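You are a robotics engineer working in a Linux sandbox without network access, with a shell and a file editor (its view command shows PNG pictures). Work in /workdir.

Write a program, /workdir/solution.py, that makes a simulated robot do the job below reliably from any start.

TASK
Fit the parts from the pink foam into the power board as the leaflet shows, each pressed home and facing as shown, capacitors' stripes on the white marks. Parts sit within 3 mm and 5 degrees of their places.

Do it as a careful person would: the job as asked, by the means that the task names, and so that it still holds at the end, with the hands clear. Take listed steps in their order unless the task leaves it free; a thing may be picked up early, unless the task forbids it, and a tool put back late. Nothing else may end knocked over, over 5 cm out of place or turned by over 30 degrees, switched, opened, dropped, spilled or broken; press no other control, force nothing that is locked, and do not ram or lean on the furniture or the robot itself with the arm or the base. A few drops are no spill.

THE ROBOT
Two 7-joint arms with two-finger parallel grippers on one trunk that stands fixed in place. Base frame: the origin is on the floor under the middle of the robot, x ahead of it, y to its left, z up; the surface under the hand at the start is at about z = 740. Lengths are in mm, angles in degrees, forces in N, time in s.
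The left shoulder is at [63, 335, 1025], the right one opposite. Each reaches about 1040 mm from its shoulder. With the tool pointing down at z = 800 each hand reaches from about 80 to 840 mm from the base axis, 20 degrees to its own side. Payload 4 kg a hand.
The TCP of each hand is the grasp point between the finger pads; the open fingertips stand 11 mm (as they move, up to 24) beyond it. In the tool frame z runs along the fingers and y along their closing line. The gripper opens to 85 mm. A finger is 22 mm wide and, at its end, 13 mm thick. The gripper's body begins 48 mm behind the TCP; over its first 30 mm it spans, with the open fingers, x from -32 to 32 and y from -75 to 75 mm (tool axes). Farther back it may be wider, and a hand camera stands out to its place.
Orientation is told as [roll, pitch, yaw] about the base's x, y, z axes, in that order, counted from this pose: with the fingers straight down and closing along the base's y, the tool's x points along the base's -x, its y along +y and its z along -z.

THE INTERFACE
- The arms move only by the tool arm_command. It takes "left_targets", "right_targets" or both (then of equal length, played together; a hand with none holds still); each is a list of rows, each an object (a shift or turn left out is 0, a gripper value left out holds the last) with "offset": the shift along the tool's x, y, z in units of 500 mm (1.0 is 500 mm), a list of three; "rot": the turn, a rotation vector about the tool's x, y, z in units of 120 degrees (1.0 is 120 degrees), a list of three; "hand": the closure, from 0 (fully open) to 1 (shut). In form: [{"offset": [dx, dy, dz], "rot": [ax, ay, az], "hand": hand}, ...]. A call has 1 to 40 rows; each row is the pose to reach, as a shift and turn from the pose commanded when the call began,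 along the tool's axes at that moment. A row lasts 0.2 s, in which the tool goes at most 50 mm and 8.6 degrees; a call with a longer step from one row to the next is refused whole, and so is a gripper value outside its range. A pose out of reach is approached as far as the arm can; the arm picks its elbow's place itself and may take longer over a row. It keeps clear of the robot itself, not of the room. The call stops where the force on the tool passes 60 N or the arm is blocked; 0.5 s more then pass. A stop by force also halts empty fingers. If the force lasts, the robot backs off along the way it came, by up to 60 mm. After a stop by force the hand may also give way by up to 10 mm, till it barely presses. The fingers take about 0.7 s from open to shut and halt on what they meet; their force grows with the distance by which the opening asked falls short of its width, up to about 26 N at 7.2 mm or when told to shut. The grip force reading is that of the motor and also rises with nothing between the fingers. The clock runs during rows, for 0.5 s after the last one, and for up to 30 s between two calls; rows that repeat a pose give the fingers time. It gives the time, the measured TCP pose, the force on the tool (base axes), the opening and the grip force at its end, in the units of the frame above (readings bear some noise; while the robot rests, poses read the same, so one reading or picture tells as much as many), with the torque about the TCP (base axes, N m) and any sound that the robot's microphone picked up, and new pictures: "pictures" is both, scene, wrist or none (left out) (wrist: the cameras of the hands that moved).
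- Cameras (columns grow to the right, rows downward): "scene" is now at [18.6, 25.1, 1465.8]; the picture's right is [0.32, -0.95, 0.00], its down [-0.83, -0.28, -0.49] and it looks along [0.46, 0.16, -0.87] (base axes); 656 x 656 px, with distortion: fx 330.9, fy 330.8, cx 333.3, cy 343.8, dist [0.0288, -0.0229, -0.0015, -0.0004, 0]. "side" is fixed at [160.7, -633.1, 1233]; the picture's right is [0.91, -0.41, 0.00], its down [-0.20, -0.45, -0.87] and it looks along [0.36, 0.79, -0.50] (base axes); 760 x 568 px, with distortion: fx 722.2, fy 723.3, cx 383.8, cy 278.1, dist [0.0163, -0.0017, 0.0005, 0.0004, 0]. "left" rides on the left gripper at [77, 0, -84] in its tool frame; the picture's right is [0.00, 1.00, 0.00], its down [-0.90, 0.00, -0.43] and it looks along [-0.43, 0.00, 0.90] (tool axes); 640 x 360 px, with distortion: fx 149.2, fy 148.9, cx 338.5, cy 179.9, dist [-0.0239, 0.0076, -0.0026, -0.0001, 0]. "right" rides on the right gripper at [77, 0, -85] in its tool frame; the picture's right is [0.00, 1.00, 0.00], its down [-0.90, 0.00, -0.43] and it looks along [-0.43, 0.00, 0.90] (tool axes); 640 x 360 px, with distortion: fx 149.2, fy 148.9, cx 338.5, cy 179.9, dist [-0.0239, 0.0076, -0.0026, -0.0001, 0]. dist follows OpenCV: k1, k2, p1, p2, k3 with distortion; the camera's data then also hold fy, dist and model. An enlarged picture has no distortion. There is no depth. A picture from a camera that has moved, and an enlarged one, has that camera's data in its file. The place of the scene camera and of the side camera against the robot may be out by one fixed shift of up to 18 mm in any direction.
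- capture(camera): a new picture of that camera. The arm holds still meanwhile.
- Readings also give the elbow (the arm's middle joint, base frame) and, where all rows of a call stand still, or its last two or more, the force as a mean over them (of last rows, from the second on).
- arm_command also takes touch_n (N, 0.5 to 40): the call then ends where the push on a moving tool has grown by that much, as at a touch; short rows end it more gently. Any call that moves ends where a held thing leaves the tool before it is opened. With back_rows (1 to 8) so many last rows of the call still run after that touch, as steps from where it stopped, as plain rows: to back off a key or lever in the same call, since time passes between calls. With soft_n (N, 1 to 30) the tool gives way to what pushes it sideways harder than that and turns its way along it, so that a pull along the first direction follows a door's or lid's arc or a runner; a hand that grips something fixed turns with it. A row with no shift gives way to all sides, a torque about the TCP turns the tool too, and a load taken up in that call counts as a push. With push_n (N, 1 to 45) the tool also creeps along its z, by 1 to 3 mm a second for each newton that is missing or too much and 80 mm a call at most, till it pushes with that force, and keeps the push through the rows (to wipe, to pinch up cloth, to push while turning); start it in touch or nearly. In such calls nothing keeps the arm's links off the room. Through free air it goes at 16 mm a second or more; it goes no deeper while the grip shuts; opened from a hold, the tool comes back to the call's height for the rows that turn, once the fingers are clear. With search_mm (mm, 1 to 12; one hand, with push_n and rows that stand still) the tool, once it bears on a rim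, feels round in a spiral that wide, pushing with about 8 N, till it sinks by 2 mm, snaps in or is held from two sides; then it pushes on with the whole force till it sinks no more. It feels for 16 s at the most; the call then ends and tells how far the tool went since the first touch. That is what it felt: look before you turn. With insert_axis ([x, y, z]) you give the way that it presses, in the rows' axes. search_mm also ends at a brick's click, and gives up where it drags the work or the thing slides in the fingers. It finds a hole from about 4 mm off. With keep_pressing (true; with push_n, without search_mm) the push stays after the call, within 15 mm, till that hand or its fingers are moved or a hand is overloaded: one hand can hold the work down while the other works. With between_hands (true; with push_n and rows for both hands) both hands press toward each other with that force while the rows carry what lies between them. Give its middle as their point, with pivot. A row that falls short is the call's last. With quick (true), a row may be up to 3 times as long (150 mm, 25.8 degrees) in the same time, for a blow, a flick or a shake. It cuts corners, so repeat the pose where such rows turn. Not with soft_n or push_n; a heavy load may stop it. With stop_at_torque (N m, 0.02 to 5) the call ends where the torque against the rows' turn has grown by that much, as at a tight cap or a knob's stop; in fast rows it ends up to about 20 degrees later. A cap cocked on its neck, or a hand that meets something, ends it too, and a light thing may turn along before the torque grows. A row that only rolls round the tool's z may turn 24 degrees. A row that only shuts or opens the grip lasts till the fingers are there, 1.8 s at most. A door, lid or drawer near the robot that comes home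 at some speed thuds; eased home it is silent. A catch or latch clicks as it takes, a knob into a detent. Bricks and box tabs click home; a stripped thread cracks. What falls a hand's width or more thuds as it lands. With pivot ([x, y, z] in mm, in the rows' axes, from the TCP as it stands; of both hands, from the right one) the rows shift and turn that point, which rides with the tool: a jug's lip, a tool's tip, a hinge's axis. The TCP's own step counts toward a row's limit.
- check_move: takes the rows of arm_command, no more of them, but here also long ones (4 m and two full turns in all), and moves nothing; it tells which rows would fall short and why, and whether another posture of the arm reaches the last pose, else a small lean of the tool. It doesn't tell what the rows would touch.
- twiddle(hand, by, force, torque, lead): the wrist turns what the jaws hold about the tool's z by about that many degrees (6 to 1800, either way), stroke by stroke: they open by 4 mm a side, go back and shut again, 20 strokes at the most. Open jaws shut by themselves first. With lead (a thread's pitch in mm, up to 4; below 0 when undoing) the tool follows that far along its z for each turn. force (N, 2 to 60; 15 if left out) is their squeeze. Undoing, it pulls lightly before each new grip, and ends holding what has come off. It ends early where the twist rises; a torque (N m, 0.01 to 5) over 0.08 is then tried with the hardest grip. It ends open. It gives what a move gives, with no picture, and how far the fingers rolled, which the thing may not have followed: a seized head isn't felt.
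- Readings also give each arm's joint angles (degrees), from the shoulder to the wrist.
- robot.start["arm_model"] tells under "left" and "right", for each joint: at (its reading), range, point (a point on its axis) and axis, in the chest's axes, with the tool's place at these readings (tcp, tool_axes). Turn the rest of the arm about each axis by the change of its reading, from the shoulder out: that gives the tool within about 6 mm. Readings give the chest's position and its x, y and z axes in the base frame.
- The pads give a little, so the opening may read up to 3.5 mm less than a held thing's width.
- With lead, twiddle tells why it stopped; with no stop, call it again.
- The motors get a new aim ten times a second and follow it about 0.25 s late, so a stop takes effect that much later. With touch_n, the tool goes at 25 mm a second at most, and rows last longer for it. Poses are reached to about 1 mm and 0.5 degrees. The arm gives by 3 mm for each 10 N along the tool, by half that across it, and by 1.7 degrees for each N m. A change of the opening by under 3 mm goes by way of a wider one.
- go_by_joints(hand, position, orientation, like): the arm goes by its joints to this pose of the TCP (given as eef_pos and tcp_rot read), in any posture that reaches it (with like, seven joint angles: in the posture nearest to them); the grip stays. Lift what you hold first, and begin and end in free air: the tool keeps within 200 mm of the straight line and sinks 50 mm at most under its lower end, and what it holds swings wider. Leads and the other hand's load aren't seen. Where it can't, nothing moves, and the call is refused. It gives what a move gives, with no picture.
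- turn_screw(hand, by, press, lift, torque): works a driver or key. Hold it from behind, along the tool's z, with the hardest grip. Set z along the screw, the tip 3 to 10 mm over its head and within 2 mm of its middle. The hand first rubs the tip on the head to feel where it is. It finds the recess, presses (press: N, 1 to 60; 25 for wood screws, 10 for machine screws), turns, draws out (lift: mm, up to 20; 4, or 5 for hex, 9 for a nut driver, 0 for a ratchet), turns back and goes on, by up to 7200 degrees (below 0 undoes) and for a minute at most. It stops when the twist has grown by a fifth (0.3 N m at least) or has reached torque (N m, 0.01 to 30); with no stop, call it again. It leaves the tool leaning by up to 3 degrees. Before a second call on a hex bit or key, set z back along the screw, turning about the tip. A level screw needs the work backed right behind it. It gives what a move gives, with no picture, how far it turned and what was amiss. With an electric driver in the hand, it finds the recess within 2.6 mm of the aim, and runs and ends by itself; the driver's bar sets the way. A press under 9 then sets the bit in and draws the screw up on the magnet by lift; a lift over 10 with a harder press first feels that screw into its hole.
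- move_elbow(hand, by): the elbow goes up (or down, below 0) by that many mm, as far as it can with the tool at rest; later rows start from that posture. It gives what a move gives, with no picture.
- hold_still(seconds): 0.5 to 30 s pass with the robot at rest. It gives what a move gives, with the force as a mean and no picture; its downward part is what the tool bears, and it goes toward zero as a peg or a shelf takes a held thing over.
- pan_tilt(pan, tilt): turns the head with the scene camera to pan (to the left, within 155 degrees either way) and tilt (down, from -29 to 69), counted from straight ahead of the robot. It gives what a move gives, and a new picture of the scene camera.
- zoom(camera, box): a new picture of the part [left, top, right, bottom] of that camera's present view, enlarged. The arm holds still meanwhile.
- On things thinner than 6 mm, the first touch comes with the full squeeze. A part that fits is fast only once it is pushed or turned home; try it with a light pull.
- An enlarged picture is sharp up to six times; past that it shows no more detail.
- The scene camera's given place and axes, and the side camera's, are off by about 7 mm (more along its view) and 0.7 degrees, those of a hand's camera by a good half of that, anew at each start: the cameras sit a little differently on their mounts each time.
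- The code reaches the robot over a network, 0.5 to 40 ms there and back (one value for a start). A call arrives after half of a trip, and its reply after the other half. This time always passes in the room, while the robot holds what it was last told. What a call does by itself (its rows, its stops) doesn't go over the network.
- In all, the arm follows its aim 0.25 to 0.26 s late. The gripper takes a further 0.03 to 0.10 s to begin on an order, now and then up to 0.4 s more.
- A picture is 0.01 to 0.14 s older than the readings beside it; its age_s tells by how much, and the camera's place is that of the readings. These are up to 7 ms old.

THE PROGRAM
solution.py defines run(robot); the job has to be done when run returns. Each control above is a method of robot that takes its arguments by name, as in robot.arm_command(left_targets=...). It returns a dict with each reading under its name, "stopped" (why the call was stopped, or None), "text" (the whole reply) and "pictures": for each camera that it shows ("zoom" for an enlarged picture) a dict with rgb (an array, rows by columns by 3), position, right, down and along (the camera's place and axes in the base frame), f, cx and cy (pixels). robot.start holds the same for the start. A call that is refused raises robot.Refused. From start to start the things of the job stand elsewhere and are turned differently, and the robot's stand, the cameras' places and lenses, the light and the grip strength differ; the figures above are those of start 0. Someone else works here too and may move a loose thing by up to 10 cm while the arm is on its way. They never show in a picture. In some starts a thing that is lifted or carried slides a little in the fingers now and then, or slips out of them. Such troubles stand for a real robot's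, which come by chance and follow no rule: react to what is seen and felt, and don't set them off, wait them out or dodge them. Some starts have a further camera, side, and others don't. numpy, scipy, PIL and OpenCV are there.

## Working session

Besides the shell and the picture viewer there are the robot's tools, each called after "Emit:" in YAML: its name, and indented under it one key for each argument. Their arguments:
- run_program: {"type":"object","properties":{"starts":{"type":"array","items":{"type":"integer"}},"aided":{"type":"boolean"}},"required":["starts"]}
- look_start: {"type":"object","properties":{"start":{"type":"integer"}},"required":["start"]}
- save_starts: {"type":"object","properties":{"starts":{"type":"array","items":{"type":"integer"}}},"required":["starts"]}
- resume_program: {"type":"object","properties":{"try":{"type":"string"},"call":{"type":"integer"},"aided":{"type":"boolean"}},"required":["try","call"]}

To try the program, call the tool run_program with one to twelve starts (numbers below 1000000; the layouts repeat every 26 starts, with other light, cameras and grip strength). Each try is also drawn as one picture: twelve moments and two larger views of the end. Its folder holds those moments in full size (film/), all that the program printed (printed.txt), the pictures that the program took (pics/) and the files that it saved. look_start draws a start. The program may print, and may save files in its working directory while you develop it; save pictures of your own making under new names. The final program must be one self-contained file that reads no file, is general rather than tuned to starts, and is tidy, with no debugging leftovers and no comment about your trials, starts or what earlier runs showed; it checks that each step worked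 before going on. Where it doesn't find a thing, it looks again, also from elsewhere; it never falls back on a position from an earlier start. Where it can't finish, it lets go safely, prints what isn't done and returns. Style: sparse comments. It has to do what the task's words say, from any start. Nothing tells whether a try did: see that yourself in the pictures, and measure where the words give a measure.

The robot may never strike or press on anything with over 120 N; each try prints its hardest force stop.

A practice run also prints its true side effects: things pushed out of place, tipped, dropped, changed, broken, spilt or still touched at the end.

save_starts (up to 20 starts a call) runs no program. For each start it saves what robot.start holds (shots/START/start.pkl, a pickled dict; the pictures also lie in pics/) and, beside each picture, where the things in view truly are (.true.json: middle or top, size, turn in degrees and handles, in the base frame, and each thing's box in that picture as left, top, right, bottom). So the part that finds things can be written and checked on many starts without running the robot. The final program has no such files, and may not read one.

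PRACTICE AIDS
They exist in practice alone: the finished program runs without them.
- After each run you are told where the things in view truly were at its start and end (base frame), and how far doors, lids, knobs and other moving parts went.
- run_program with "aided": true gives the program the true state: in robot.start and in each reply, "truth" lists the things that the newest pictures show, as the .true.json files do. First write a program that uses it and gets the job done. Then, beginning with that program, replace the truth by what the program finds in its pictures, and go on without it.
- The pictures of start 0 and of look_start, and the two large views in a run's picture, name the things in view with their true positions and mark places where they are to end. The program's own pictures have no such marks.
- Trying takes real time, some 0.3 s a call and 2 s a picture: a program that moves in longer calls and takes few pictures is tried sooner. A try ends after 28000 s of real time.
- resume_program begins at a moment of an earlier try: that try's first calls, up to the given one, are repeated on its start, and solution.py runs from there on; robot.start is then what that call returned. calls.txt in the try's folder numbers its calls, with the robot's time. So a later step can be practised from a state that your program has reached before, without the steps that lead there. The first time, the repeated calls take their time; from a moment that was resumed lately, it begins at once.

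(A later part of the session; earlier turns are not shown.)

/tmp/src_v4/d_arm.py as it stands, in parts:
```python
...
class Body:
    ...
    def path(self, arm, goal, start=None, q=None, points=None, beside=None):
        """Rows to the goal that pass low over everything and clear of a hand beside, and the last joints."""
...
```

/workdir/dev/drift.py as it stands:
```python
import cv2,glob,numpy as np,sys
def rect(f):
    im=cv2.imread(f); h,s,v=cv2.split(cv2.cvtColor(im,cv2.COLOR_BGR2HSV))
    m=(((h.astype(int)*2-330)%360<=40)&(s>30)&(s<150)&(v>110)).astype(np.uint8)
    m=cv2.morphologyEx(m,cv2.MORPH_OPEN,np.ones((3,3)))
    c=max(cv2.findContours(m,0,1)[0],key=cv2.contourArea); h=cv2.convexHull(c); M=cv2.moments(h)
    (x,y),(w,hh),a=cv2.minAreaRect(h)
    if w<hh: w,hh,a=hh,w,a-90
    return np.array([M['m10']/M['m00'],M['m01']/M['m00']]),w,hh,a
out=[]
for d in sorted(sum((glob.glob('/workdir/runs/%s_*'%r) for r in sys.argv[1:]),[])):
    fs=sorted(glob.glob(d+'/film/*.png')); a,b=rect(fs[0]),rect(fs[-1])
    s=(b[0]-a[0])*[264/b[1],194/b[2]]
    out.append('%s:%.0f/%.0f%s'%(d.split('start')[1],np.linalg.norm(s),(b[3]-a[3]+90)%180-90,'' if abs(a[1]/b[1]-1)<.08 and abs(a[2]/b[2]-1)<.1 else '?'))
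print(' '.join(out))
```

View /workdir/pics/t.png

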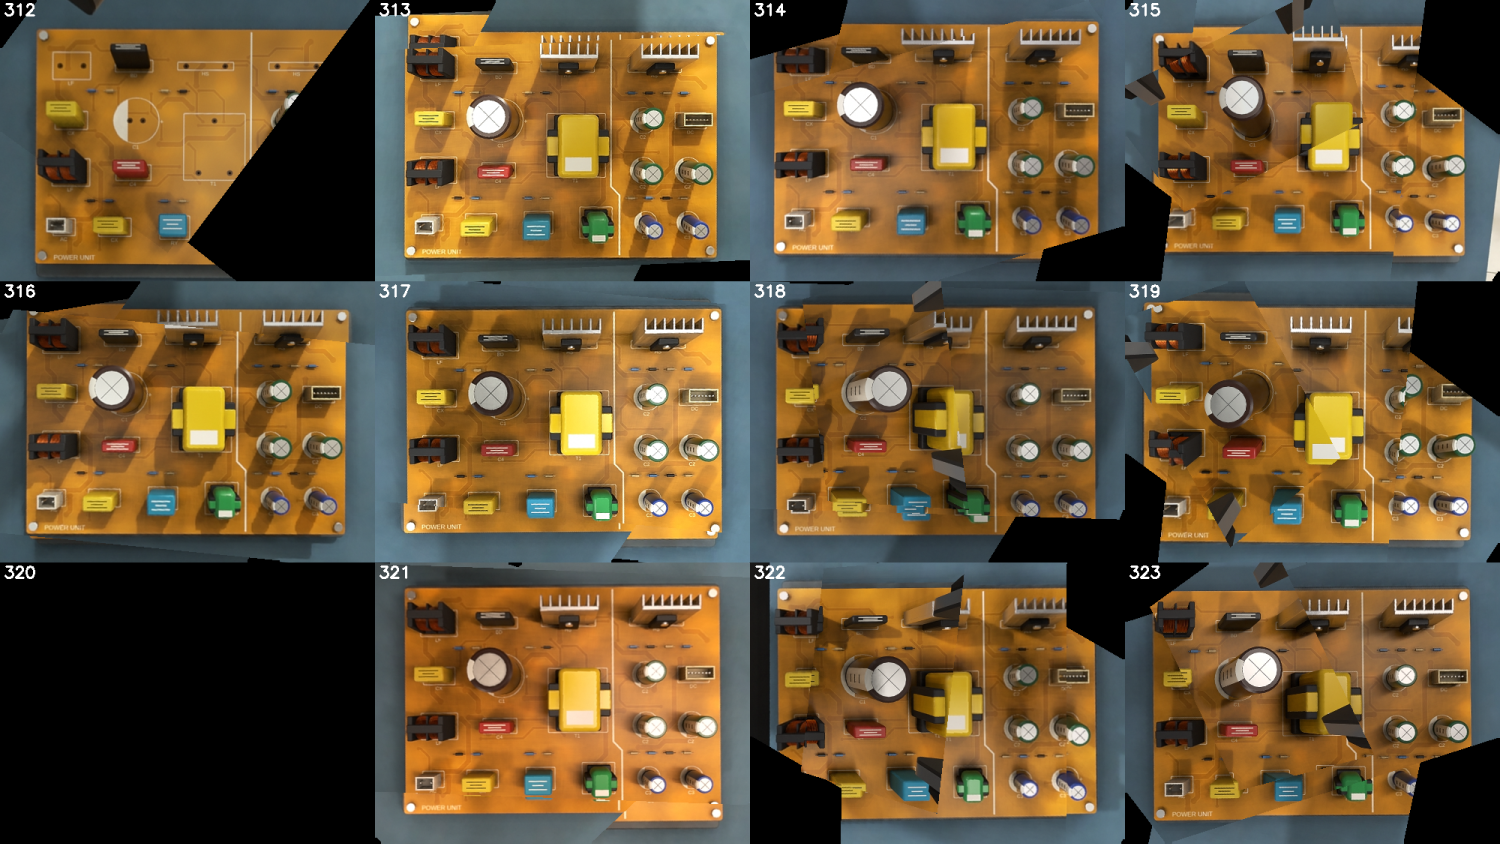

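```bash
cd /workdir && python3 - <<'E'
import cv2,glob,os,numpy as np
fs=sorted(glob.glob('runs/047_start320/pics/*_zoom.png'),key=lambda f:int(os.path.basename(f).split('_')[0]))[-3:]
cv2.imwrite('pics/t.png',np.hstack([cv2.imread(f) for f in fs]))
E
```

```text
(no output)
```

View /workdir/pics/t.png

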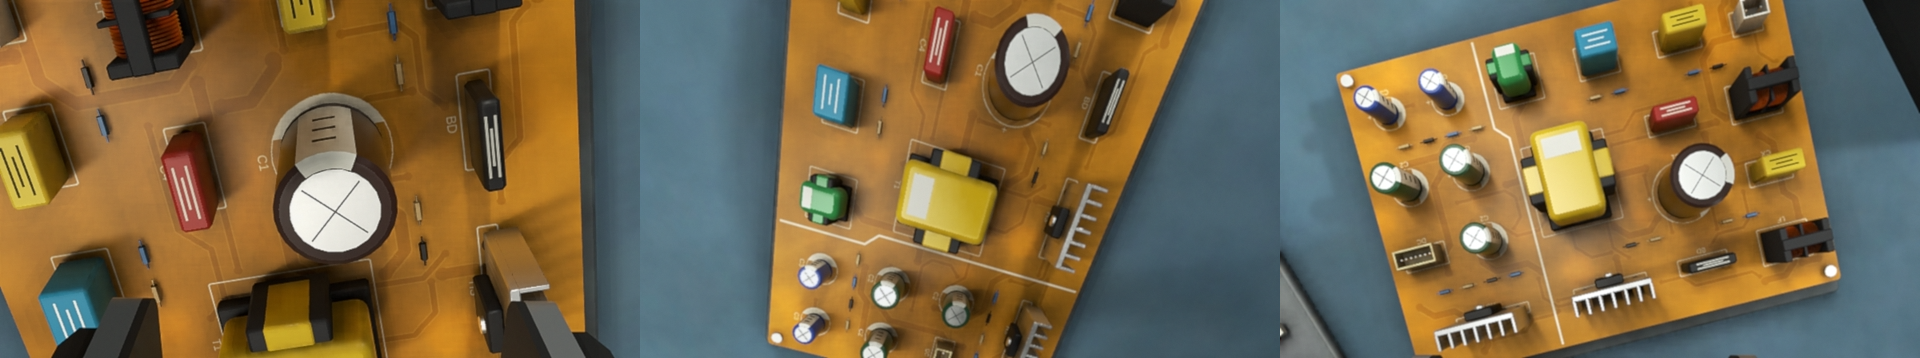

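Emit:
run_program:
  starts: [312,400,401,402,403,404,405,406,407,408,409,410]

```text
start 312: the program ran to its end; ended at 1922 s after 1360 calls; force stops 0; side effects: none; picture: runs/048_start312/film.png
truly, at the start (base frame, mm): bare power board middle [434.0, 380.0, 755.0], turned -143.0 degrees; mains connector middle [585.0, 53.0, 745.0], turned -49.0 degrees; output connector middle [291.0, 68.0, 745.0], turned -157.0 degrees; mains capacitor middle [356.0, -156.0, 759.0], turned -28.0 degrees; mains capacitor middle [554.0, 177.0, 745.0], turned -67.0 degrees; film capacitor middle [310.0, -204.0, 744.0], turned 28.0 degrees; relay middle [593.0, -47.0, 747.0], turned -101.0 degrees; rectifier middle [443.0, 5.0, 760.0], turned -90.0 degrees; electrolytic capacitor middle [520.0, 30.0, 761.0], turned -90.0 degrees; electrolytic capacitor middle [449.0, 145.0, 747.0], turned 79.0 degrees; electrolytic capacitor middle [266.0, 24.0, 748.0], turned 142.0 degrees; electrolytic capacitor middle [307.0, 140.0, 748.0], turned 120.0 degrees; electrolytic capacitor middle [485.0, 166.0, 748.0], turned 96.0 degrees; line choke middle [301.0, -5.0, 749.0], turned -80.0 degrees; line choke middle [366.0, -200.0, 749.0], turned 35.0 degrees; standby transformer middle [551.0, -53.0, 751.0], turned 56.0 degrees
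truly, at the end (base frame, mm): bare power board middle [435.0, 380.0, 755.0], turned -143.0 degrees; mains connector middle [481.0, 492.0, 774.0], turned 37.0 degrees; output connector middle [363.0, 302.0, 773.0], turned -143.0 degrees; mains capacitor middle [525.0, 423.0, 776.0], turned 37.0 degrees; mains capacitor middle [449.0, 468.0, 776.0], turned -143.0 degrees; film capacitor middle [462.0, 426.0, 775.0], turned -143.0 degrees; relay middle [412.0, 441.0, 777.0], turned 37.0 degrees; rectifier middle [512.0, 361.0, 777.0], turned 37.0 degrees; electrolytic capacitor middle [316.0, 369.0, 778.0], turned -143.0 degrees; electrolytic capacitor middle [343.0, 389.0, 778.0], turned -143.0 degrees; electrolytic capacitor middle [369.0, 356.0, 780.0], turned -143.0 degrees; electrolytic capacitor middle [393.0, 324.0, 780.0], turned -143.0 degrees; electrolytic capacitor middle [341.0, 335.0, 780.0], turned -143.0 degrees; line choke middle [501.0, 455.0, 779.0], turned -143.0 degrees; line choke middle [550.0, 389.0, 779.0], turned -143.0 degrees; standby transformer middle [375.0, 413.0, 777.0], turned -143.0 degrees
trying again: a part slipped out of the fingers
trying again: a part slipped out of the fingers
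trying again: the relay is not where it was seen
trying again: the blue capacitor sticks fast
all parts are fitted

start 400: the program ran to its end; ended at 2044 s after 1375 calls; force stops 0; side effects: none; picture: runs/048_start400/film.png
truly, at the start (base frame, mm): bare power board middle [348.0, 244.0, 755.0], turned 0.0 degrees; mains connector middle [361.0, -285.0, 745.0], turned 163.0 degrees; output connector middle [512.0, -344.0, 745.0], turned -169.0 degrees; mains capacitor middle [525.0, 25.0, 745.0], turned 55.0 degrees; mains capacitor middle [269.0, -36.0, 759.0], turned 152.0 degrees; film capacitor middle [242.0, -115.0, 744.0], turned 20.0 degrees; relay middle [353.0, -82.0, 760.0], turned 78.0 degrees; rectifier middle [393.0, -95.0, 760.0], turned -90.0 degrees; electrolytic capacitor middle [249.0, -166.0, 746.0], turned 142.0 degrees; electrolytic capacitor middle [516.0, 92.0, 747.0], turned 39.0 degrees; electrolytic capacitor middle [353.0, -129.0, 764.0], turned 115.0 degrees; electrolytic capacitor middle [346.0, 58.0, 748.0], turned 107.0 degrees; electrolytic capacitor middle [301.0, -291.0, 748.0], turned -30.0 degrees; line choke middle [501.0, -151.0, 749.0], turned 96.0 degrees; line choke middle [535.0, -183.0, 749.0], turned -73.0 degrees; standby transformer middle [226.0, 87.0, 751.0], turned 29.0 degrees
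truly, at the end (base frame, mm): bare power board middle [348.0, 244.0, 755.0], turned 0.0 degrees; mains connector middle [245.0, 181.0, 773.0], turned -180.0 degrees; output connector middle [452.0, 265.0, 773.0], turned -180.0 degrees; mains capacitor middle [249.0, 263.0, 776.0], turned 0.0 degrees; mains capacitor middle [285.0, 181.0, 776.0], turned 0.0 degrees; film capacitor middle [298.0, 224.0, 775.0], turned 0.0 degrees; relay middle [330.0, 182.0, 777.0], turned -180.0 degrees; rectifier middle [297.0, 306.0, 777.0], turned 0.0 degrees; electrolytic capacitor middle [416.0, 183.0, 778.0], turned 0.0 degrees; electrolytic capacitor middle [451.0, 183.0, 778.0], turned 0.0 degrees; electrolytic capacitor middle [413.0, 265.0, 780.0], turned 0.0 degrees; electrolytic capacitor middle [414.0, 225.0, 780.0], turned 0.0 degrees; electrolytic capacitor middle [450.0, 225.0, 780.0], turned 0.0 degrees; line choke middle [250.0, 305.0, 780.0], turned -180.0 degrees; line choke middle [250.0, 223.0, 779.0], turned -180.0 degrees; standby transformer middle [376.0, 182.0, 777.0], turned 0.0 degrees
trying again: the left arm was held up: stopped in row 1 (left hand): the held thing left the tool; the commanded pose is now the measured one
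all parts are fitted

start 401: the program ran to its end; ended at 2940 s after 1940 calls; force stops 0; side effects: none; picture: runs/048_start401/film.png
truly, at the start (base frame, mm): bare power board middle [353.0, 250.0, 755.0], turned -107.0 degrees; mains connector middle [353.0, -244.0, 757.0], turned -114.0 degrees; output connector middle [545.0, -105.0, 745.0], turned -126.0 degrees; mains capacitor middle [542.0, -31.0, 745.0], turned 62.0 degrees; mains capacitor middle [244.0, -154.0, 745.0], turned -83.0 degrees; film capacitor middle [288.0, -309.0, 744.0], turned -19.0 degrees; relay middle [358.0, 60.0, 747.0], turned 107.0 degrees; rectifier middle [393.0, -95.0, 760.0], turned -90.0 degrees; electrolytic capacitor middle [265.0, 43.0, 746.0], turned -148.0 degrees; electrolytic capacitor middle [508.0, -241.0, 746.0], turned -94.0 degrees; electrolytic capacitor middle [490.0, 34.0, 748.0], turned 154.0 degrees; electrolytic capacitor middle [228.0, -240.0, 748.0], turned 2.0 degrees; electrolytic capacitor middle [489.0, -16.0, 748.0], turned 92.0 degrees; line choke middle [235.0, -84.0, 749.0], turned -81.0 degrees; line choke middle [346.0, 16.0, 764.0], turned 152.0 degrees; standby transformer middle [234.0, -40.0, 751.0], turned 157.0 degrees
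truly, at the end (base frame, mm): bare power board middle [353.0, 250.0, 755.0], turned -107.0 degrees; mains connector middle [324.0, 367.0, 773.0], turned -107.0 degrees; output connector middle [342.0, 144.0, 773.0], turned -107.0 degrees; mains capacitor middle [312.0, 329.0, 776.0], turned 73.0 degrees; mains capacitor middle [401.0, 338.0, 776.0], turned -107.0 degrees; film capacitor middle [349.0, 304.0, 775.0], turned 73.0 degrees; relay middle [299.0, 286.0, 777.0], turned -107.0 degrees; rectifier middle [427.0, 280.0, 777.0], turned 73.0 degrees; electrolytic capacitor middle [264.0, 170.0, 778.0], turned -107.0 degrees; electrolytic capacitor middle [274.0, 203.0, 778.0], turned -107.0 degrees; electrolytic capacitor middle [304.0, 158.0, 780.0], turned -107.0 degrees; electrolytic capacitor middle [315.0, 193.0, 780.0], turned -107.0 degrees; electrolytic capacitor middle [353.0, 181.0, 780.0], turned -107.0 degrees; line choke middle [441.0, 326.0, 779.0], turned 73.0 degrees; line choke middle [362.0, 350.0, 779.0], turned -107.0 degrees; standby transformer middle [286.0, 242.0, 777.0], turned -107.0 degrees
trying again: the mains connector sticks fast
trying again: the mains connector sticks fast
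trying again: a finger met something beside the mains capacitor
trying again: the rectifier was not recognised in the hand
trying again: the blue capacitor is not where it was seen
trying again: a part slipped out of the fingers
trying again: a part slipped out of the fingers
trying again: the heat sink is not where it was seen
all parts are fitted

start 402: the program ran to its end; ended at 1554 s after 1170 calls; force stops 0; side effects: none; picture: runs/048_start402/film.png
truly, at the start (base frame, mm): bare power board middle [486.0, 295.0, 755.0], turned 161.0 degrees; mains connector middle [548.0, -271.0, 745.0], turned -47.0 degrees; output connector middle [310.0, -122.0, 745.0], turned 74.0 degrees; mains capacitor middle [500.0, -293.0, 745.0], turned -173.0 degrees; mains capacitor middle [391.0, -326.0, 745.0], turned -138.0 degrees; film capacitor middle [398.0, 96.0, 744.0], turned 39.0 degrees; relay middle [573.0, -223.0, 760.0], turned 118.0 degrees; rectifier middle [493.0, -95.0, 760.0], turned -90.0 degrees; electrolytic capacitor middle [352.0, 85.0, 746.0], turned -167.0 degrees; electrolytic capacitor middle [617.0, -235.0, 746.0], turned 157.0 degrees; electrolytic capacitor middle [343.0, -237.0, 748.0], turned -79.0 degrees; electrolytic capacitor middle [313.0, -50.0, 748.0], turned 85.0 degrees; electrolytic capacitor middle [499.0, -336.0, 748.0], turned -89.0 degrees; line choke middle [641.0, 81.0, 749.0], turned 36.0 degrees; line choke middle [522.0, 57.0, 749.0], turned -29.0 degrees; standby transformer middle [592.0, -26.0, 751.0], turned 66.0 degrees
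truly, at the end (base frame, mm): bare power board middle [486.0, 295.0, 755.0], turned 161.0 degrees; mains connector middle [604.0, 320.0, 773.0], turned -19.0 degrees; output connector middle [382.0, 309.0, 774.0], turned -19.0 degrees; mains capacitor middle [567.0, 333.0, 776.0], turned 161.0 degrees; mains capacitor middle [573.0, 244.0, 776.0], turned 161.0 degrees; film capacitor middle [540.0, 297.0, 775.0], turned 161.0 degrees; relay middle [523.0, 348.0, 777.0], turned -19.0 degrees; rectifier middle [514.0, 220.0, 777.0], turned 161.0 degrees; electrolytic capacitor middle [442.0, 375.0, 778.0], turned 161.0 degrees; electrolytic capacitor middle [409.0, 386.0, 778.0], turned 161.0 degrees; electrolytic capacitor middle [396.0, 346.0, 780.0], turned 161.0 degrees; electrolytic capacitor middle [418.0, 297.0, 780.0], turned 161.0 degrees; electrolytic capacitor middle [430.0, 335.0, 780.0], turned 161.0 degrees; line choke middle [586.0, 282.0, 779.0], turned -19.0 degrees; line choke middle [559.0, 204.0, 779.0], turned -19.0 degrees; standby transformer middle [480.0, 362.0, 777.0], turned 161.0 degrees
all parts are fitted

start 403: the program ran to its end; ended at 1589 s after 1148 calls; force stops 0; side effects: none; picture: runs/048_start403/film.png
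truly, at the start (base frame, mm): bare power board middle [420.0, 337.0, 755.0], turned -90.0 degrees; mains connector middle [314.0, -14.0, 745.0], turned 177.0 degrees; output connector middle [527.0, -99.0, 756.0], turned 28.0 degrees; mains capacitor middle [288.0, 34.0, 745.0], turned 175.0 degrees; mains capacitor middle [317.0, -221.0, 745.0], turned 169.0 degrees; film capacitor middle [564.0, -156.0, 744.0], turned -134.0 degrees; relay middle [266.0, -105.0, 747.0], turned 123.0 degrees; rectifier middle [443.0, 5.0, 760.0], turned -90.0 degrees; electrolytic capacitor middle [589.0, 245.0, 747.0], turned 18.0 degrees; electrolytic capacitor middle [373.0, 152.0, 747.0], turned 52.0 degrees; electrolytic capacitor middle [576.0, -191.0, 748.0], turned -85.0 degrees; electrolytic capacitor middle [542.0, -67.0, 748.0], turned -151.0 degrees; electrolytic capacitor middle [557.0, 5.0, 748.0], turned 10.0 degrees; line choke middle [465.0, 170.0, 749.0], turned 52.0 degrees; line choke middle [277.0, 61.0, 754.0], turned 84.0 degrees; standby transformer middle [524.0, 168.0, 751.0], turned 55.0 degrees
truly, at the end (base frame, mm): bare power board middle [420.0, 337.0, 755.0], turned -90.0 degrees; mains connector middle [358.0, 439.0, 773.0], turned -90.0 degrees; output connector middle [441.0, 233.0, 773.0], turned -90.0 degrees; mains capacitor middle [440.0, 435.0, 776.0], turned 90.0 degrees; mains capacitor middle [358.0, 400.0, 776.0], turned 90.0 degrees; film capacitor middle [400.0, 386.0, 775.0], turned 90.0 degrees; relay middle [358.0, 354.0, 777.0], turned -90.0 degrees; rectifier middle [482.0, 387.0, 777.0], turned -90.0 degrees; electrolytic capacitor middle [359.0, 235.0, 778.0], turned -90.0 degrees; electrolytic capacitor middle [359.0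, 268.0, 778.0], turned -90.0 degrees; electrolytic capacitor middle [401.0, 234.0, 780.0], turned -90.0 degrees; electrolytic capacitor middle [401.0, 270.0, 780.0], turned -90.0 degrees; electrolytic capacitor middle [441.0, 271.0, 780.0], turned -90.0 degrees; line choke middle [400.0, 435.0, 779.0], turned -90.0 degrees; line choke middle [482.0, 435.0, 779.0], turned -90.0 degrees; standby transformer middle [359.0, 308.0, 777.0], turned -90.0 degrees
all parts are fitted

start 404: the program ran to its end; ended at 1583 s after 1136 calls; force stops 0; side effects: none; picture: runs/048_start404/film.png
truly, at the start (base frame, mm): bare power board middle [493.0, 188.0, 755.0], turned -1.0 degrees; mains connector middle [453.0, -16.0, 757.0], turned 114.0 degrees; output connector middle [613.0, 66.0, 745.0], turned 19.0 degrees; mains capacitor middle [335.0, -28.0, 745.0], turned -114.0 degrees; mains capacitor middle [619.0, -103.0, 745.0], turned 118.0 degrees; film capacitor middle [322.0, -216.0, 744.0], turned 76.0 degrees; relay middle [602.0, -151.0, 747.0], turned 78.0 degrees; rectifier middle [493.0, -45.0, 760.0], turned -90.0 degrees; electrolytic capacitor middle [348.0, 47.0, 746.0], turned -90.0 degrees; electrolytic capacitor middle [330.0, -250.0, 746.0], turned 96.0 degrees; electrolytic capacitor middle [463.0, -256.0, 748.0], turned -172.0 degrees; electrolytic capacitor middle [359.0, -95.0, 748.0], turned 14.0 degrees; electrolytic capacitor middle [334.0, -292.0, 748.0], turned 75.0 degrees; line choke middle [417.0, -249.0, 753.0], turned -138.0 degrees; line choke middle [617.0, -37.0, 749.0], turned 55.0 degrees; standby transformer middle [593.0, -6.0, 751.0], turned 67.0 degrees
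truly, at the end (base frame, mm): bare power board middle [493.0, 188.0, 755.0], turned -1.0 degrees; mains connector middle [389.0, 128.0, 774.0], turned -1.0 degrees; output connector middle [598.0, 205.0, 774.0], turned 179.0 degrees; mains capacitor middle [428.0, 127.0, 776.0], turned -1.0 degrees; mains capacitor middle [395.0, 210.0, 776.0], turned -1.0 degrees; film capacitor middle [443.0, 169.0, 775.0], turned -1.0 degrees; relay middle [474.0, 126.0, 777.0], turned -1.0 degrees; rectifier middle [445.0, 251.0, 777.0], turned 179.0 degrees; electrolytic capacitor middle [560.0, 124.0, 778.0], turned -1.0 degrees; electrolytic capacitor middle [594.0, 123.0, 778.0], turned -1.0 degrees; electrolytic capacitor middle [559.0, 166.0, 780.0], turned -1.0 degrees; electrolytic capacitor middle [595.0, 165.0, 780.0], turned -1.0 degrees; electrolytic capacitor middle [560.0, 206.0, 780.0], turned -1.0 degrees; line choke middle [395.0, 170.0, 780.0], turned -1.0 degrees; line choke middle [397.0, 252.0, 779.0], turned -1.0 degrees; standby transformer middle [520.0, 125.0, 777.0], turned -1.0 degrees
all parts are fitted

start 405: the program ran to its end; ended at 2049 s after 1478 calls; force stops 1, the hardest at 60 N; side effects: none; picture: runs/048_start405/film.png
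truly, at the start (base frame, mm): bare power board middle [532.0, 276.0, 755.0], turned -178.0 degrees; mains connector middle [679.0, -36.0, 745.0], turned 57.0 degrees; output connector middle [690.0, -86.0, 745.0], turned -33.0 degrees; mains capacitor middle [358.0, 192.0, 745.0], turned -7.0 degrees; mains capacitor middle [643.0, 132.0, 745.0], turned -93.0 degrees; film capacitor middle [394.0, 141.0, 744.0], turned -91.0 degrees; relay middle [353.0, -120.0, 747.0], turned -85.0 degrees; rectifier middle [493.0, 5.0, 760.0], turned -90.0 degrees; electrolytic capacitor middle [333.0, 105.0, 747.0], turned 133.0 degrees; electrolytic capacitor middle [552.0, -204.0, 747.0], turned -83.0 degrees; electrolytic capacitor middle [345.0, 81.0, 748.0], turned -18.0 degrees; electrolytic capacitor middle [654.0, 19.0, 748.0], turned -73.0 degrees; electrolytic capacitor middle [605.0, -81.0, 748.0], turned 7.0 degrees; line choke middle [678.0, 72.0, 749.0], turned -104.0 degrees; line choke middle [475.0, -172.0, 753.0], turned 3.0 degrees; standby transformer middle [449.0, 118.0, 759.0], turned 108.0 degrees
truly, at the end (base frame, mm): bare power board middle [532.0, 276.0, 755.0], turned -178.0 degrees; mains connector middle [633.0, 341.0, 773.0], turned 2.0 degrees; output connector middle [429.0, 253.0, 773.0], turned -178.0 degrees; mains capacitor middle [594.0, 340.0, 776.0], turned -178.0 degrees; mains capacitor middle [631.0, 259.0, 776.0], turned -178.0 degrees; film capacitor middle [581.0, 298.0, 775.0], turned 2.0 degrees; relay middle [548.0, 339.0, 777.0], turned 2.0 degrees; rectifier middle [584.0, 216.0, 777.0], turned -178.0 degrees; electrolytic capacitor middle [462.0, 336.0, 778.0], turned -178.0 degrees; electrolytic capacitor middle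 [428.0, 335.0, 778.0], turned -178.0 degrees; electrolytic capacitor middle [430.0, 293.0, 780.0], turned -178.0 degrees; electrolytic capacitor middle [466.0, 294.0, 780.0], turned -178.0 degrees; electrolytic capacitor middle [467.0, 254.0, 780.0], turned -178.0 degrees; line choke middle [630.0, 299.0, 779.0], turned 2.0 degrees; line choke middle [632.0, 217.0, 779.0], turned -178.0 degrees; standby transformer middle [502.0, 337.0, 777.0], turned -178.0 degrees
trying again: the fingers did not close on the mains capacitor as planned
trying again: the mains capacitor is not where it was seen
trying again: the left arm was held up: stopped in row 1 (left hand): the force on the tool passed its limit at 60 N (the readings are from after the stop); the commanded pose is now the measured one
trying again: the fingers did not close on the heat sink as planned
trying again: the fingers did not close on the heat sink as planned
trying again: the fingers did not close on the heat sink as planned
trying again: the heat sink could not be taken
all parts are fitted

start 406: the program ran to its end; ended at 1901 s after 1406 calls; force stops 0; side effects: none; picture: runs/048_start406/film.png
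truly, at the start (base frame, mm): bare power board middle [562.0, 257.0, 755.0], turned -113.0 degrees; mains connector middle [438.0, -336.0, 745.0], turned 161.0 degrees; output connector middle [586.0, -337.0, 745.0], turned 99.0 degrees; mains capacitor middle [552.0, 29.0, 745.0], turned 103.0 degrees; mains capacitor middle [438.0, 7.0, 745.0], turned 130.0 degrees; film capacitor middle [742.0, -19.0, 744.0], turned 99.0 degrees; relay middle [462.0, -259.0, 747.0], turned 3.0 degrees; rectifier middle [593.0, -95.0, 760.0], turned -90.0 degrees; electrolytic capacitor middle [454.0, -33.0, 746.0], turned -91.0 degrees; electrolytic capacitor middle [453.0, -152.0, 747.0], turned -97.0 degrees; electrolytic capacitor middle [424.0, -195.0, 748.0], turned 97.0 degrees; electrolytic capacitor middle [721.0, -4.0, 748.0], turned -62.0 degrees; electrolytic capacitor middle [689.0, -211.0, 748.0], turned 95.0 degrees; line choke middle [415.0, -84.0, 749.0], turned 58.0 degrees; line choke middle [526.0, 58.0, 749.0], turned -65.0 degrees; standby transformer middle [578.0, -307.0, 751.0], turned -85.0 degrees
truly, at the end (base frame, mm): bare power board middle [562.0, 257.0, 755.0], turned -113.0 degrees; mains connector middle [545.0, 376.0, 773.0], turned 67.0 degrees; output connector middle [540.0, 153.0, 773.0], turned 67.0 degrees; mains capacitor middle [529.0, 340.0, 776.0], turned -113.0 degrees; mains capacitor middle [618.0, 340.0, 776.0], turned -113.0 degrees; film capacitor middle [563.0, 311.0, 775.0], turned -113.0 degrees; relay middle [512.0, 298.0, 777.0], turned 67.0 degrees; rectifier middle [639.0, 280.0, 777.0], turned -113.0 degrees; electrolytic capacitor middle [465.0, 187.0, 778.0], turned -113.0 degrees; electrolytic capacitor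 middle [479.0, 219.0, 778.0], turned -113.0 degrees; electrolytic capacitor middle [504.0, 170.0, 780.0], turned -113.0 degrees; electrolytic capacitor middle [518.0, 204.0, 780.0], turned -113.0 degrees; electrolytic capacitor middle [555.0, 188.0, 780.0], turned -113.0 degrees; line choke middle [582.0, 355.0, 779.0], turned 67.0 degrees; line choke middle [657.0, 324.0, 779.0], turned 67.0 degrees; standby transformer middle [494.0, 255.0, 777.0], turned -113.0 degrees
trying again: the fingers did not close on the mains connector as planned
trying again: the mains connector is not where it was seen
all parts are fitted

start 407: the program ran to its end; ended at 1674 s after 1211 calls; force stops 0; side effects: none; picture: runs/048_start407/film.png
truly, at the start (base frame, mm): bare power board middle [417.0, 298.0, 755.0], turned -90.0 degrees; mains connector middle [277.0, -125.0, 745.0], turned -44.0 degrees; output connector middle [542.0, -167.0, 745.0], turned 74.0 degrees; mains capacitor middle [403.0, 37.0, 759.0], turned -81.0 degrees; mains capacitor middle [589.0, -215.0, 745.0], turned -98.0 degrees; film capacitor middle [288.0, -67.0, 744.0], turned 136.0 degrees; relay middle [476.0, 90.0, 747.0], turned 126.0 degrees; rectifier middle [443.0, -45.0, 760.0], turned -90.0 degrees; electrolytic capacitor middle [541.0, 105.0, 747.0], turned -78.0 degrees; electrolytic capacitor middle [279.0, 70.0, 747.0], turned 74.0 degrees; electrolytic capacitor middle [575.0, 9.0, 748.0], turned 89.0 degrees; electrolytic capacitor middle [444.0, -248.0, 748.0], turned -93.0 degrees; electrolytic capacitor middle [586.0, 114.0, 748.0], turned 18.0 degrees; line choke middle [575.0, -62.0, 749.0], turned 151.0 degrees; line choke middle [303.0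, -13.0, 749.0], turned -87.0 degrees; standby transformer middle [262.0, 145.0, 751.0], turned 119.0 degrees
truly, at the end (base frame, mm): bare power board middle [417.0, 298.0, 755.0], turned -90.0 degrees; mains connector middle [356.0, 401.0, 773.0], turned -90.0 degrees; output connector middle [437.0, 193.0, 773.0], turned -90.0 degrees; mains capacitor middle [438.0, 396.0, 776.0], turned 90.0 degrees; mains capacitor middle [355.0, 362.0, 776.0], turned 90.0 degrees; film capacitor middle [397.0, 347.0, 775.0], turned 90.0 degrees; relay middle [355.0, 316.0, 777.0], turned -90.0 degrees; rectifier middle [479.0, 347.0, 777.0], turned 90.0 degrees; electrolytic capacitor middle [355.0, 195.0, 778.0], turned -90.0 degrees; electrolytic capacitor middle [355.0, 230.0, 778.0], turned -90.0 degrees; electrolytic capacitor middle [437.0, 231.0, 780.0], turned -90.0 degrees; electrolytic capacitor middle [397.0, 232.0, 780.0], turned -90.0 degrees; electrolytic capacitor middle [397.0, 195.0, 780.0], turned -90.0 degrees; line choke middle [480.0, 395.0, 779.0], turned -90.0 degrees; line choke middle [398.0, 396.0, 779.0], turned -90.0 degrees; standby transformer middle [355.0, 269.0, 777.0], turned -90.0 degrees
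trying again: the mains capacitor sticks fast
all parts are fitted

start 408: the program ran to its end; ended at 1850 s after 1366 calls; force stops 0; side effects: none; picture: runs/048_start408/film.png
truly, at the start (base frame, mm): bare power board middle [423.0, 250.0, 755.0], turned -90.0 degrees; mains connector middle [444.0, -262.0, 745.0], turned 10.0 degrees; output connector middle [304.0, -250.0, 745.0], turned -41.0 degrees; mains capacitor middle [591.0, 219.0, 745.0], turned -146.0 degrees; mains capacitor middle [407.0, -230.0, 745.0], turned 109.0 degrees; film capacitor middle [489.0, -284.0, 744.0], turned -98.0 degrees; relay middle [345.0, -252.0, 747.0], turned 95.0 degrees; rectifier middle [443.0, -45.0, 760.0], turned -90.0 degrees; electrolytic capacitor middle [446.0, -227.0, 746.0], turned 165.0 degrees; electrolytic capacitor middle [579.0, -65.0, 746.0], turned 43.0 degrees; electrolytic capacitor middle [280.0, 173.0, 748.0], turned -174.0 degrees; electrolytic capacitor middle [256.0, -162.0, 748.0], turned 64.0 degrees; electrolytic capacitor middle [608.0, -121.0, 748.0], turned 123.0 degrees; line choke middle [277.0, -81.0, 753.0], turned -80.0 degrees; line choke middle [399.0, 84.0, 749.0], turned 94.0 degrees; standby transformer middle [599.0, -195.0, 751.0], turned -30.0 degrees
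truly, at the end (base frame, mm): bare power board middle [423.0, 250.0, 755.0], turned -90.0 degrees; mains connector middle [361.0, 353.0, 773.0], turned -90.0 degrees; output connector middle [443.0, 147.0, 773.0], turned -90.0 degrees; mains capacitor middle [443.0, 348.0, 776.0], turned 90.0 degrees; mains capacitor middle [361.0, 314.0, 776.0], turned 90.0 degrees; film capacitor middle [403.0, 300.0, 775.0], turned -90.0 degrees; relay middle [361.0, 268.0, 777.0], turned -90.0 degrees; rectifier middle [485.0, 300.0, 777.0], turned -90.0 degrees; electrolytic capacitor middle [361.0, 182.0, 777.0], turned -90.0 degrees; electrolytic capacitor middle [361.0, 147.0, 778.0], turned -90.0 degrees; electrolytic capacitor middle [403.0, 148.0, 780.0], turned -90.0 degrees; electrolytic capacitor middle [443.0, 185.0, 780.0], turned -90.0 degrees; electrolytic capacitor middle [403.0, 184.0, 780.0], turned -90.0 degrees; line choke middle [403.0, 348.0, 779.0], turned -90.0 degrees; line choke middle [485.0, 348.0, 779.0], turned -90.0 degrees; standby transformer middle [361.0, 222.0, 777.0], turned -90.0 degrees
trying again: a part slipped out of the fingers
trying again: a part slipped out of the fingers
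trying again: the heat sink is not where it was seen
all parts are fitted

start 409: the program ran to its end; ended at 1707 s after 1275 calls; force stops 0; side effects: none; picture: runs/048_start409/film.png
truly, at the start (base frame, mm): bare power board middle [565.0, 333.0, 755.0], turned 102.0 degrees; mains connector middle [595.0, -298.0, 745.0], turned -150.0 degrees; output connector middle [620.0, -269.0, 745.0], turned 141.0 degrees; mains capacitor middle [387.0, -77.0, 745.0], turned 98.0 degrees; mains capacitor middle [656.0, 10.0, 745.0], turned -37.0 degrees; film capacitor middle [397.0, 284.0, 744.0], turned 84.0 degrees; relay middle [442.0, 164.0, 747.0], turned 41.0 degrees; rectifier middle [543.0, -45.0, 760.0], turned -90.0 degrees; electrolytic capacitor middle [589.0, 105.0, 747.0], turned -117.0 degrees; electrolytic capacitor middle [741.0, -25.0, 747.0], turned -142.0 degrees; electrolytic capacitor middle [403.0, 65.0, 748.0], turned -88.0 degrees; electrolytic capacitor middle [661.0, -19.0, 748.0], turned 120.0 degrees; electrolytic capacitor middle [401.0, -25.0, 748.0], turned 5.0 degrees; line choke middle [383.0, -215.0, 749.0], turned 86.0 degrees; line choke middle [402.0, -178.0, 749.0], turned -115.0 degrees; standby transformer middle [697.0, 155.0, 751.0], turned 50.0 degrees
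truly, at the end (base frame, mm): bare power board middle [565.0, 333.0, 755.0], turned 102.0 degrees; mains connector middle [647.0, 244.0, 773.0], turned 102.0 degrees; output connector middle [524.0, 430.0, 773.0], turned -78.0 degrees; mains capacitor middle [639.0, 283.0, 776.0], turned 102.0 degrees; mains capacitor middle [565.0, 233.0, 776.0], turned -78.0 degrees; film capacitor middle [595.0, 288.0, 775.0], turned 102.0 degrees; relay middle [629.0, 328.0, 777.0], turned 102.0 degrees; rectifier middle [515.0, 271.0, 777.0], turned -78.0 degrees; electrolytic capacitor middle [612.0, 412.0, 778.0], turned 102.0 degrees; electrolytic capacitor middle [605.0, 446.0, 778.0], turned 102.0 degrees; electrolytic capacitor middle [564.0, 437.0, 780.0], turned 102.0 degrees; electrolytic capacitor middle [532.0, 393.0, 780.0], turned 102.0 degrees; electrolytic capacitor middle [571.0, 401.0, 780.0], turned 102.0 degrees; line choke middle [524.0, 224.0, 779.0], turned 102.0 degrees; line choke middle [605.0, 241.0, 779.0], turned -78.0 degrees; standby transformer middle [620.0, 373.0, 777.0], turned 102.0 degrees
all parts are fitted

start 410: the program ran to its end; ended at 1888 s after 1378 calls; force stops 0; side effects: none; picture: runs/048_start410/film.png
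truly, at the start (base frame, mm): bare power board middle [414.0, 175.0, 755.0], turned -88.0 degrees; mains connector middle [515.0, -327.0, 745.0], turned 42.0 degrees; output connector middle [307.0, -266.0, 745.0], turned -170.0 degrees; mains capacitor middle [594.0, -181.0, 745.0], turned -144.0 degrees; mains capacitor middle [402.0, -24.0, 749.0], turned 166.0 degrees; film capacitor middle [573.0, -131.0, 744.0], turned -163.0 degrees; relay middle [598.0, 1.0, 747.0], turned -118.0 degrees; rectifier middle [444.0, -145.0, 760.0], turned -89.0 degrees; electrolytic capacitor middle [278.0, -55.0, 746.0], turned 146.0 degrees; electrolytic capacitor middle [615.0, 171.0, 746.0], turned -114.0 degrees; electrolytic capacitor middle [590.0, -46.0, 748.0], turned -1.0 degrees; electrolytic capacitor middle [329.0, -8.0, 748.0], turned -95.0 degrees; electrolytic capacitor middle [355.0, -6.0, 748.0], turned 179.0 degrees; line choke middle [288.0, -330.0, 749.0], turned -27.0 degrees; line choke middle [554.0, -312.0, 749.0], turned 124.0 degrees; standby transformer middle [526.0, -73.0, 760.0], turned 152.0 degrees
truly, at the end (base frame, mm): bare power board middle [414.0, 175.0, 755.0], turned -88.0 degrees; mains connector middle [349.0, 276.0, 773.0], turned -88.0 degrees; output connector middle [437.0, 72.0, 773.0], turned -88.0 degrees; mains capacitor middle [431.0, 274.0, 776.0], turned 92.0 degrees; mains capacitor middle [350.0, 238.0, 776.0], turned -88.0 degrees; film capacitor middle [393.0, 224.0, 775.0], turned 92.0 degrees; relay middle [351.0, 192.0, 777.0], turned -88.0 degrees; rectifier middle [475.0, 227.0, 777.0], turned -88.0 degrees; electrolytic capacitor middle [355.0, 71.0, 778.0], turned -88.0 degrees; electrolytic capacitor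 middle [354.0, 105.0, 778.0], turned -88.0 degrees; electrolytic capacitor middle [436.0, 110.0, 780.0], turned -88.0 degrees; electrolytic capacitor middle [396.0, 109.0, 780.0], turned -88.0 degrees; electrolytic capacitor middle [397.0, 73.0, 780.0], turned -88.0 degrees; line choke middle [391.0, 273.0, 779.0], turned -88.0 degrees; line choke middle [473.0, 275.0, 779.0], turned 92.0 degrees; standby transformer middle [353.0, 146.0, 777.0], turned -88.0 degrees
trying again: a part slipped out of the fingers
trying again: the rectifier is not where it was seen
all parts are fitted
```

```bash
cd /workdir && cmp solution.py /tmp/solution_v4.py && echo same && dev/py ends2.py '048_*' | tail -5; python3 dev/drift.py 048 | tail -14
```

```text
same
312:13/-8 400:5/-3 401:25/-6 402:1/0 403:1/0 404:1/1 405:2/0 406:2/-0 407:1/-1 408:2/-0 409:0/-0 410:2/0
```

View /workdir/pics/t.png

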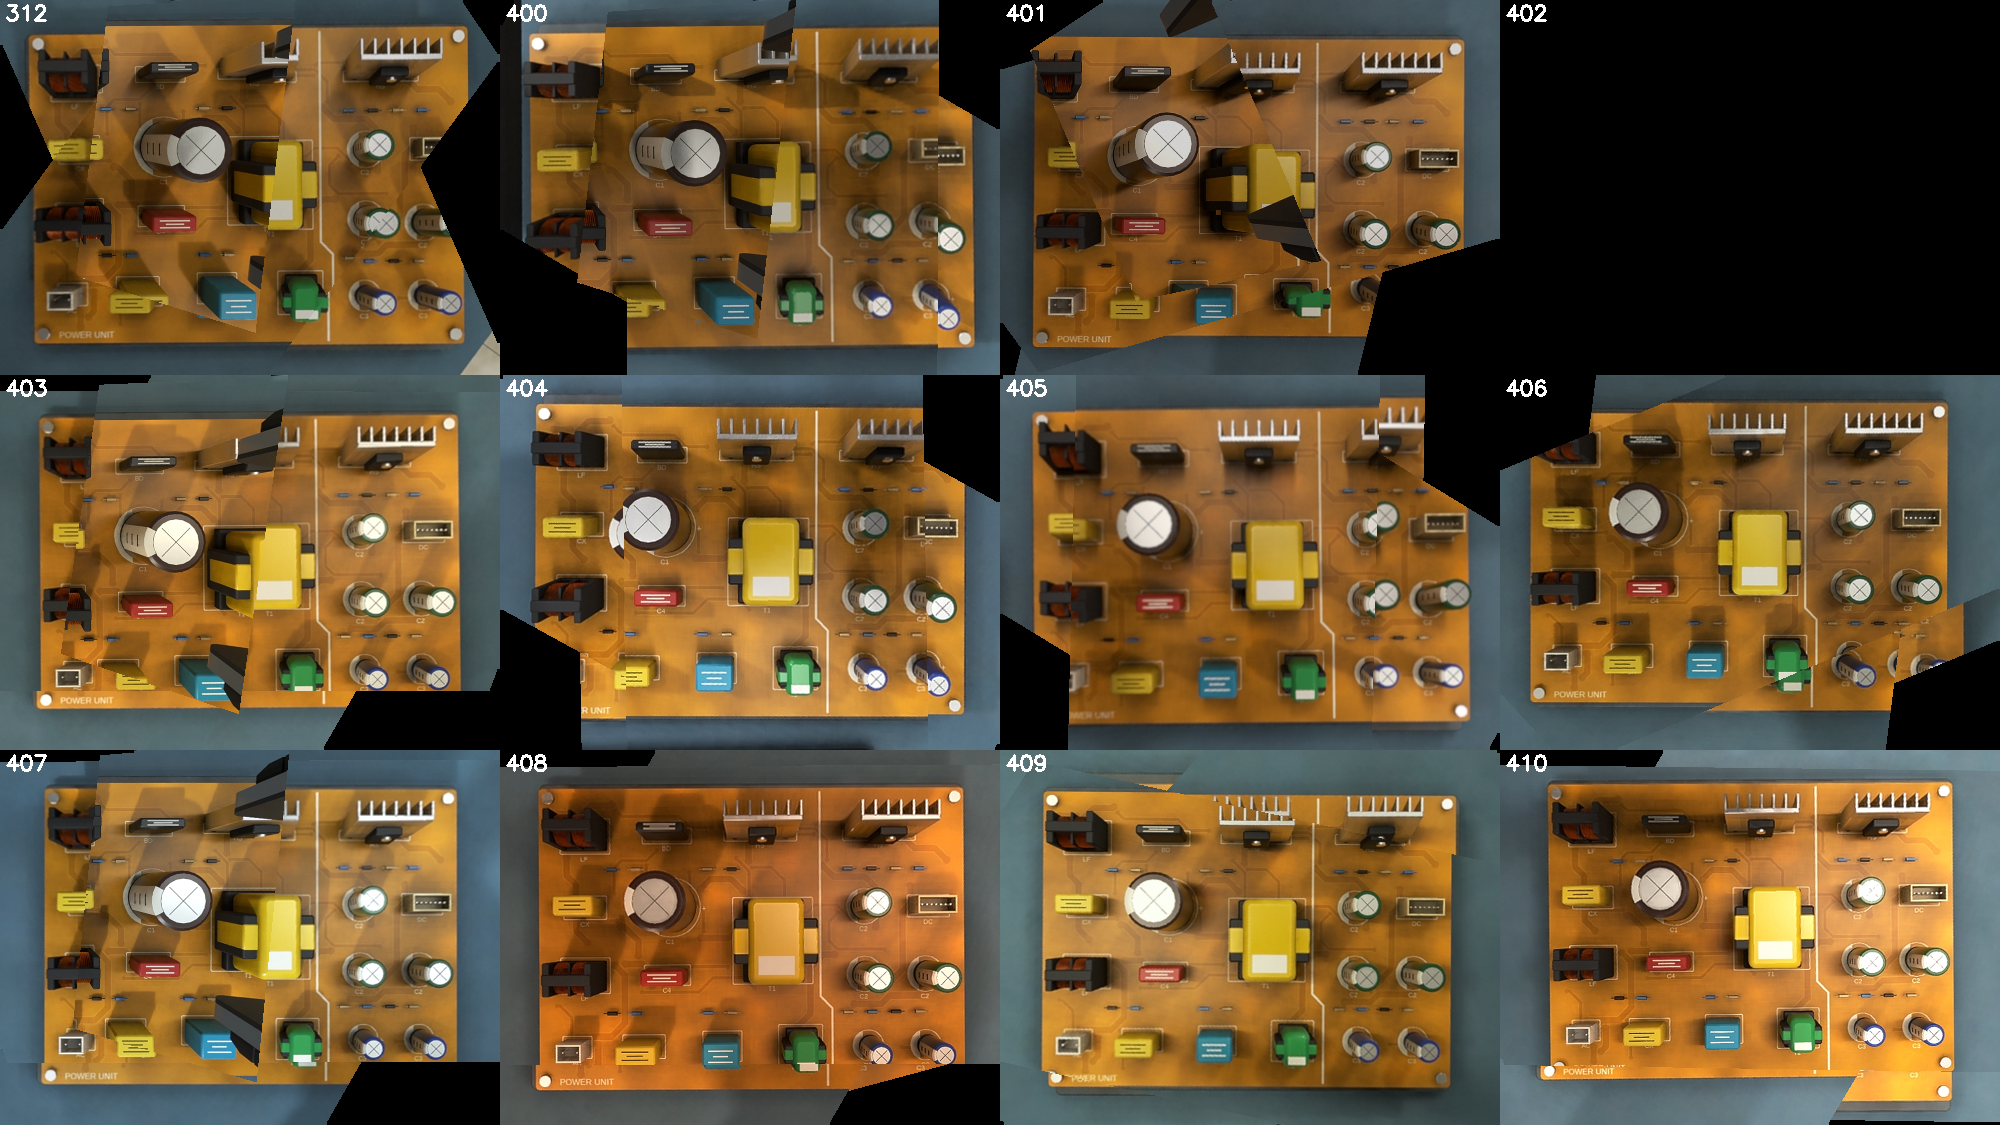

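```bash
cd /workdir && cat runs/048_start405/printed.txt | head -80; grep -n -i "stop\|force" runs/048_start405/calls.txt | head
```

```text
trying again: the fingers did not close on the mains capacitor as planned
trying again: the mains capacitor is not where it was seen
trying again: the left arm was held up: stopped in row 1 (left hand): the force on the tool passed its limit at 60 N (the readings are from after the stop); the commanded pose is now the measured one
trying again: the fingers did not close on the heat sink as planned
trying again: the fingers did not close on the heat sink as planned
trying again: the fingers did not close on the heat sink as planned
trying again: the heat sink could not be taken
all parts are fitted
```

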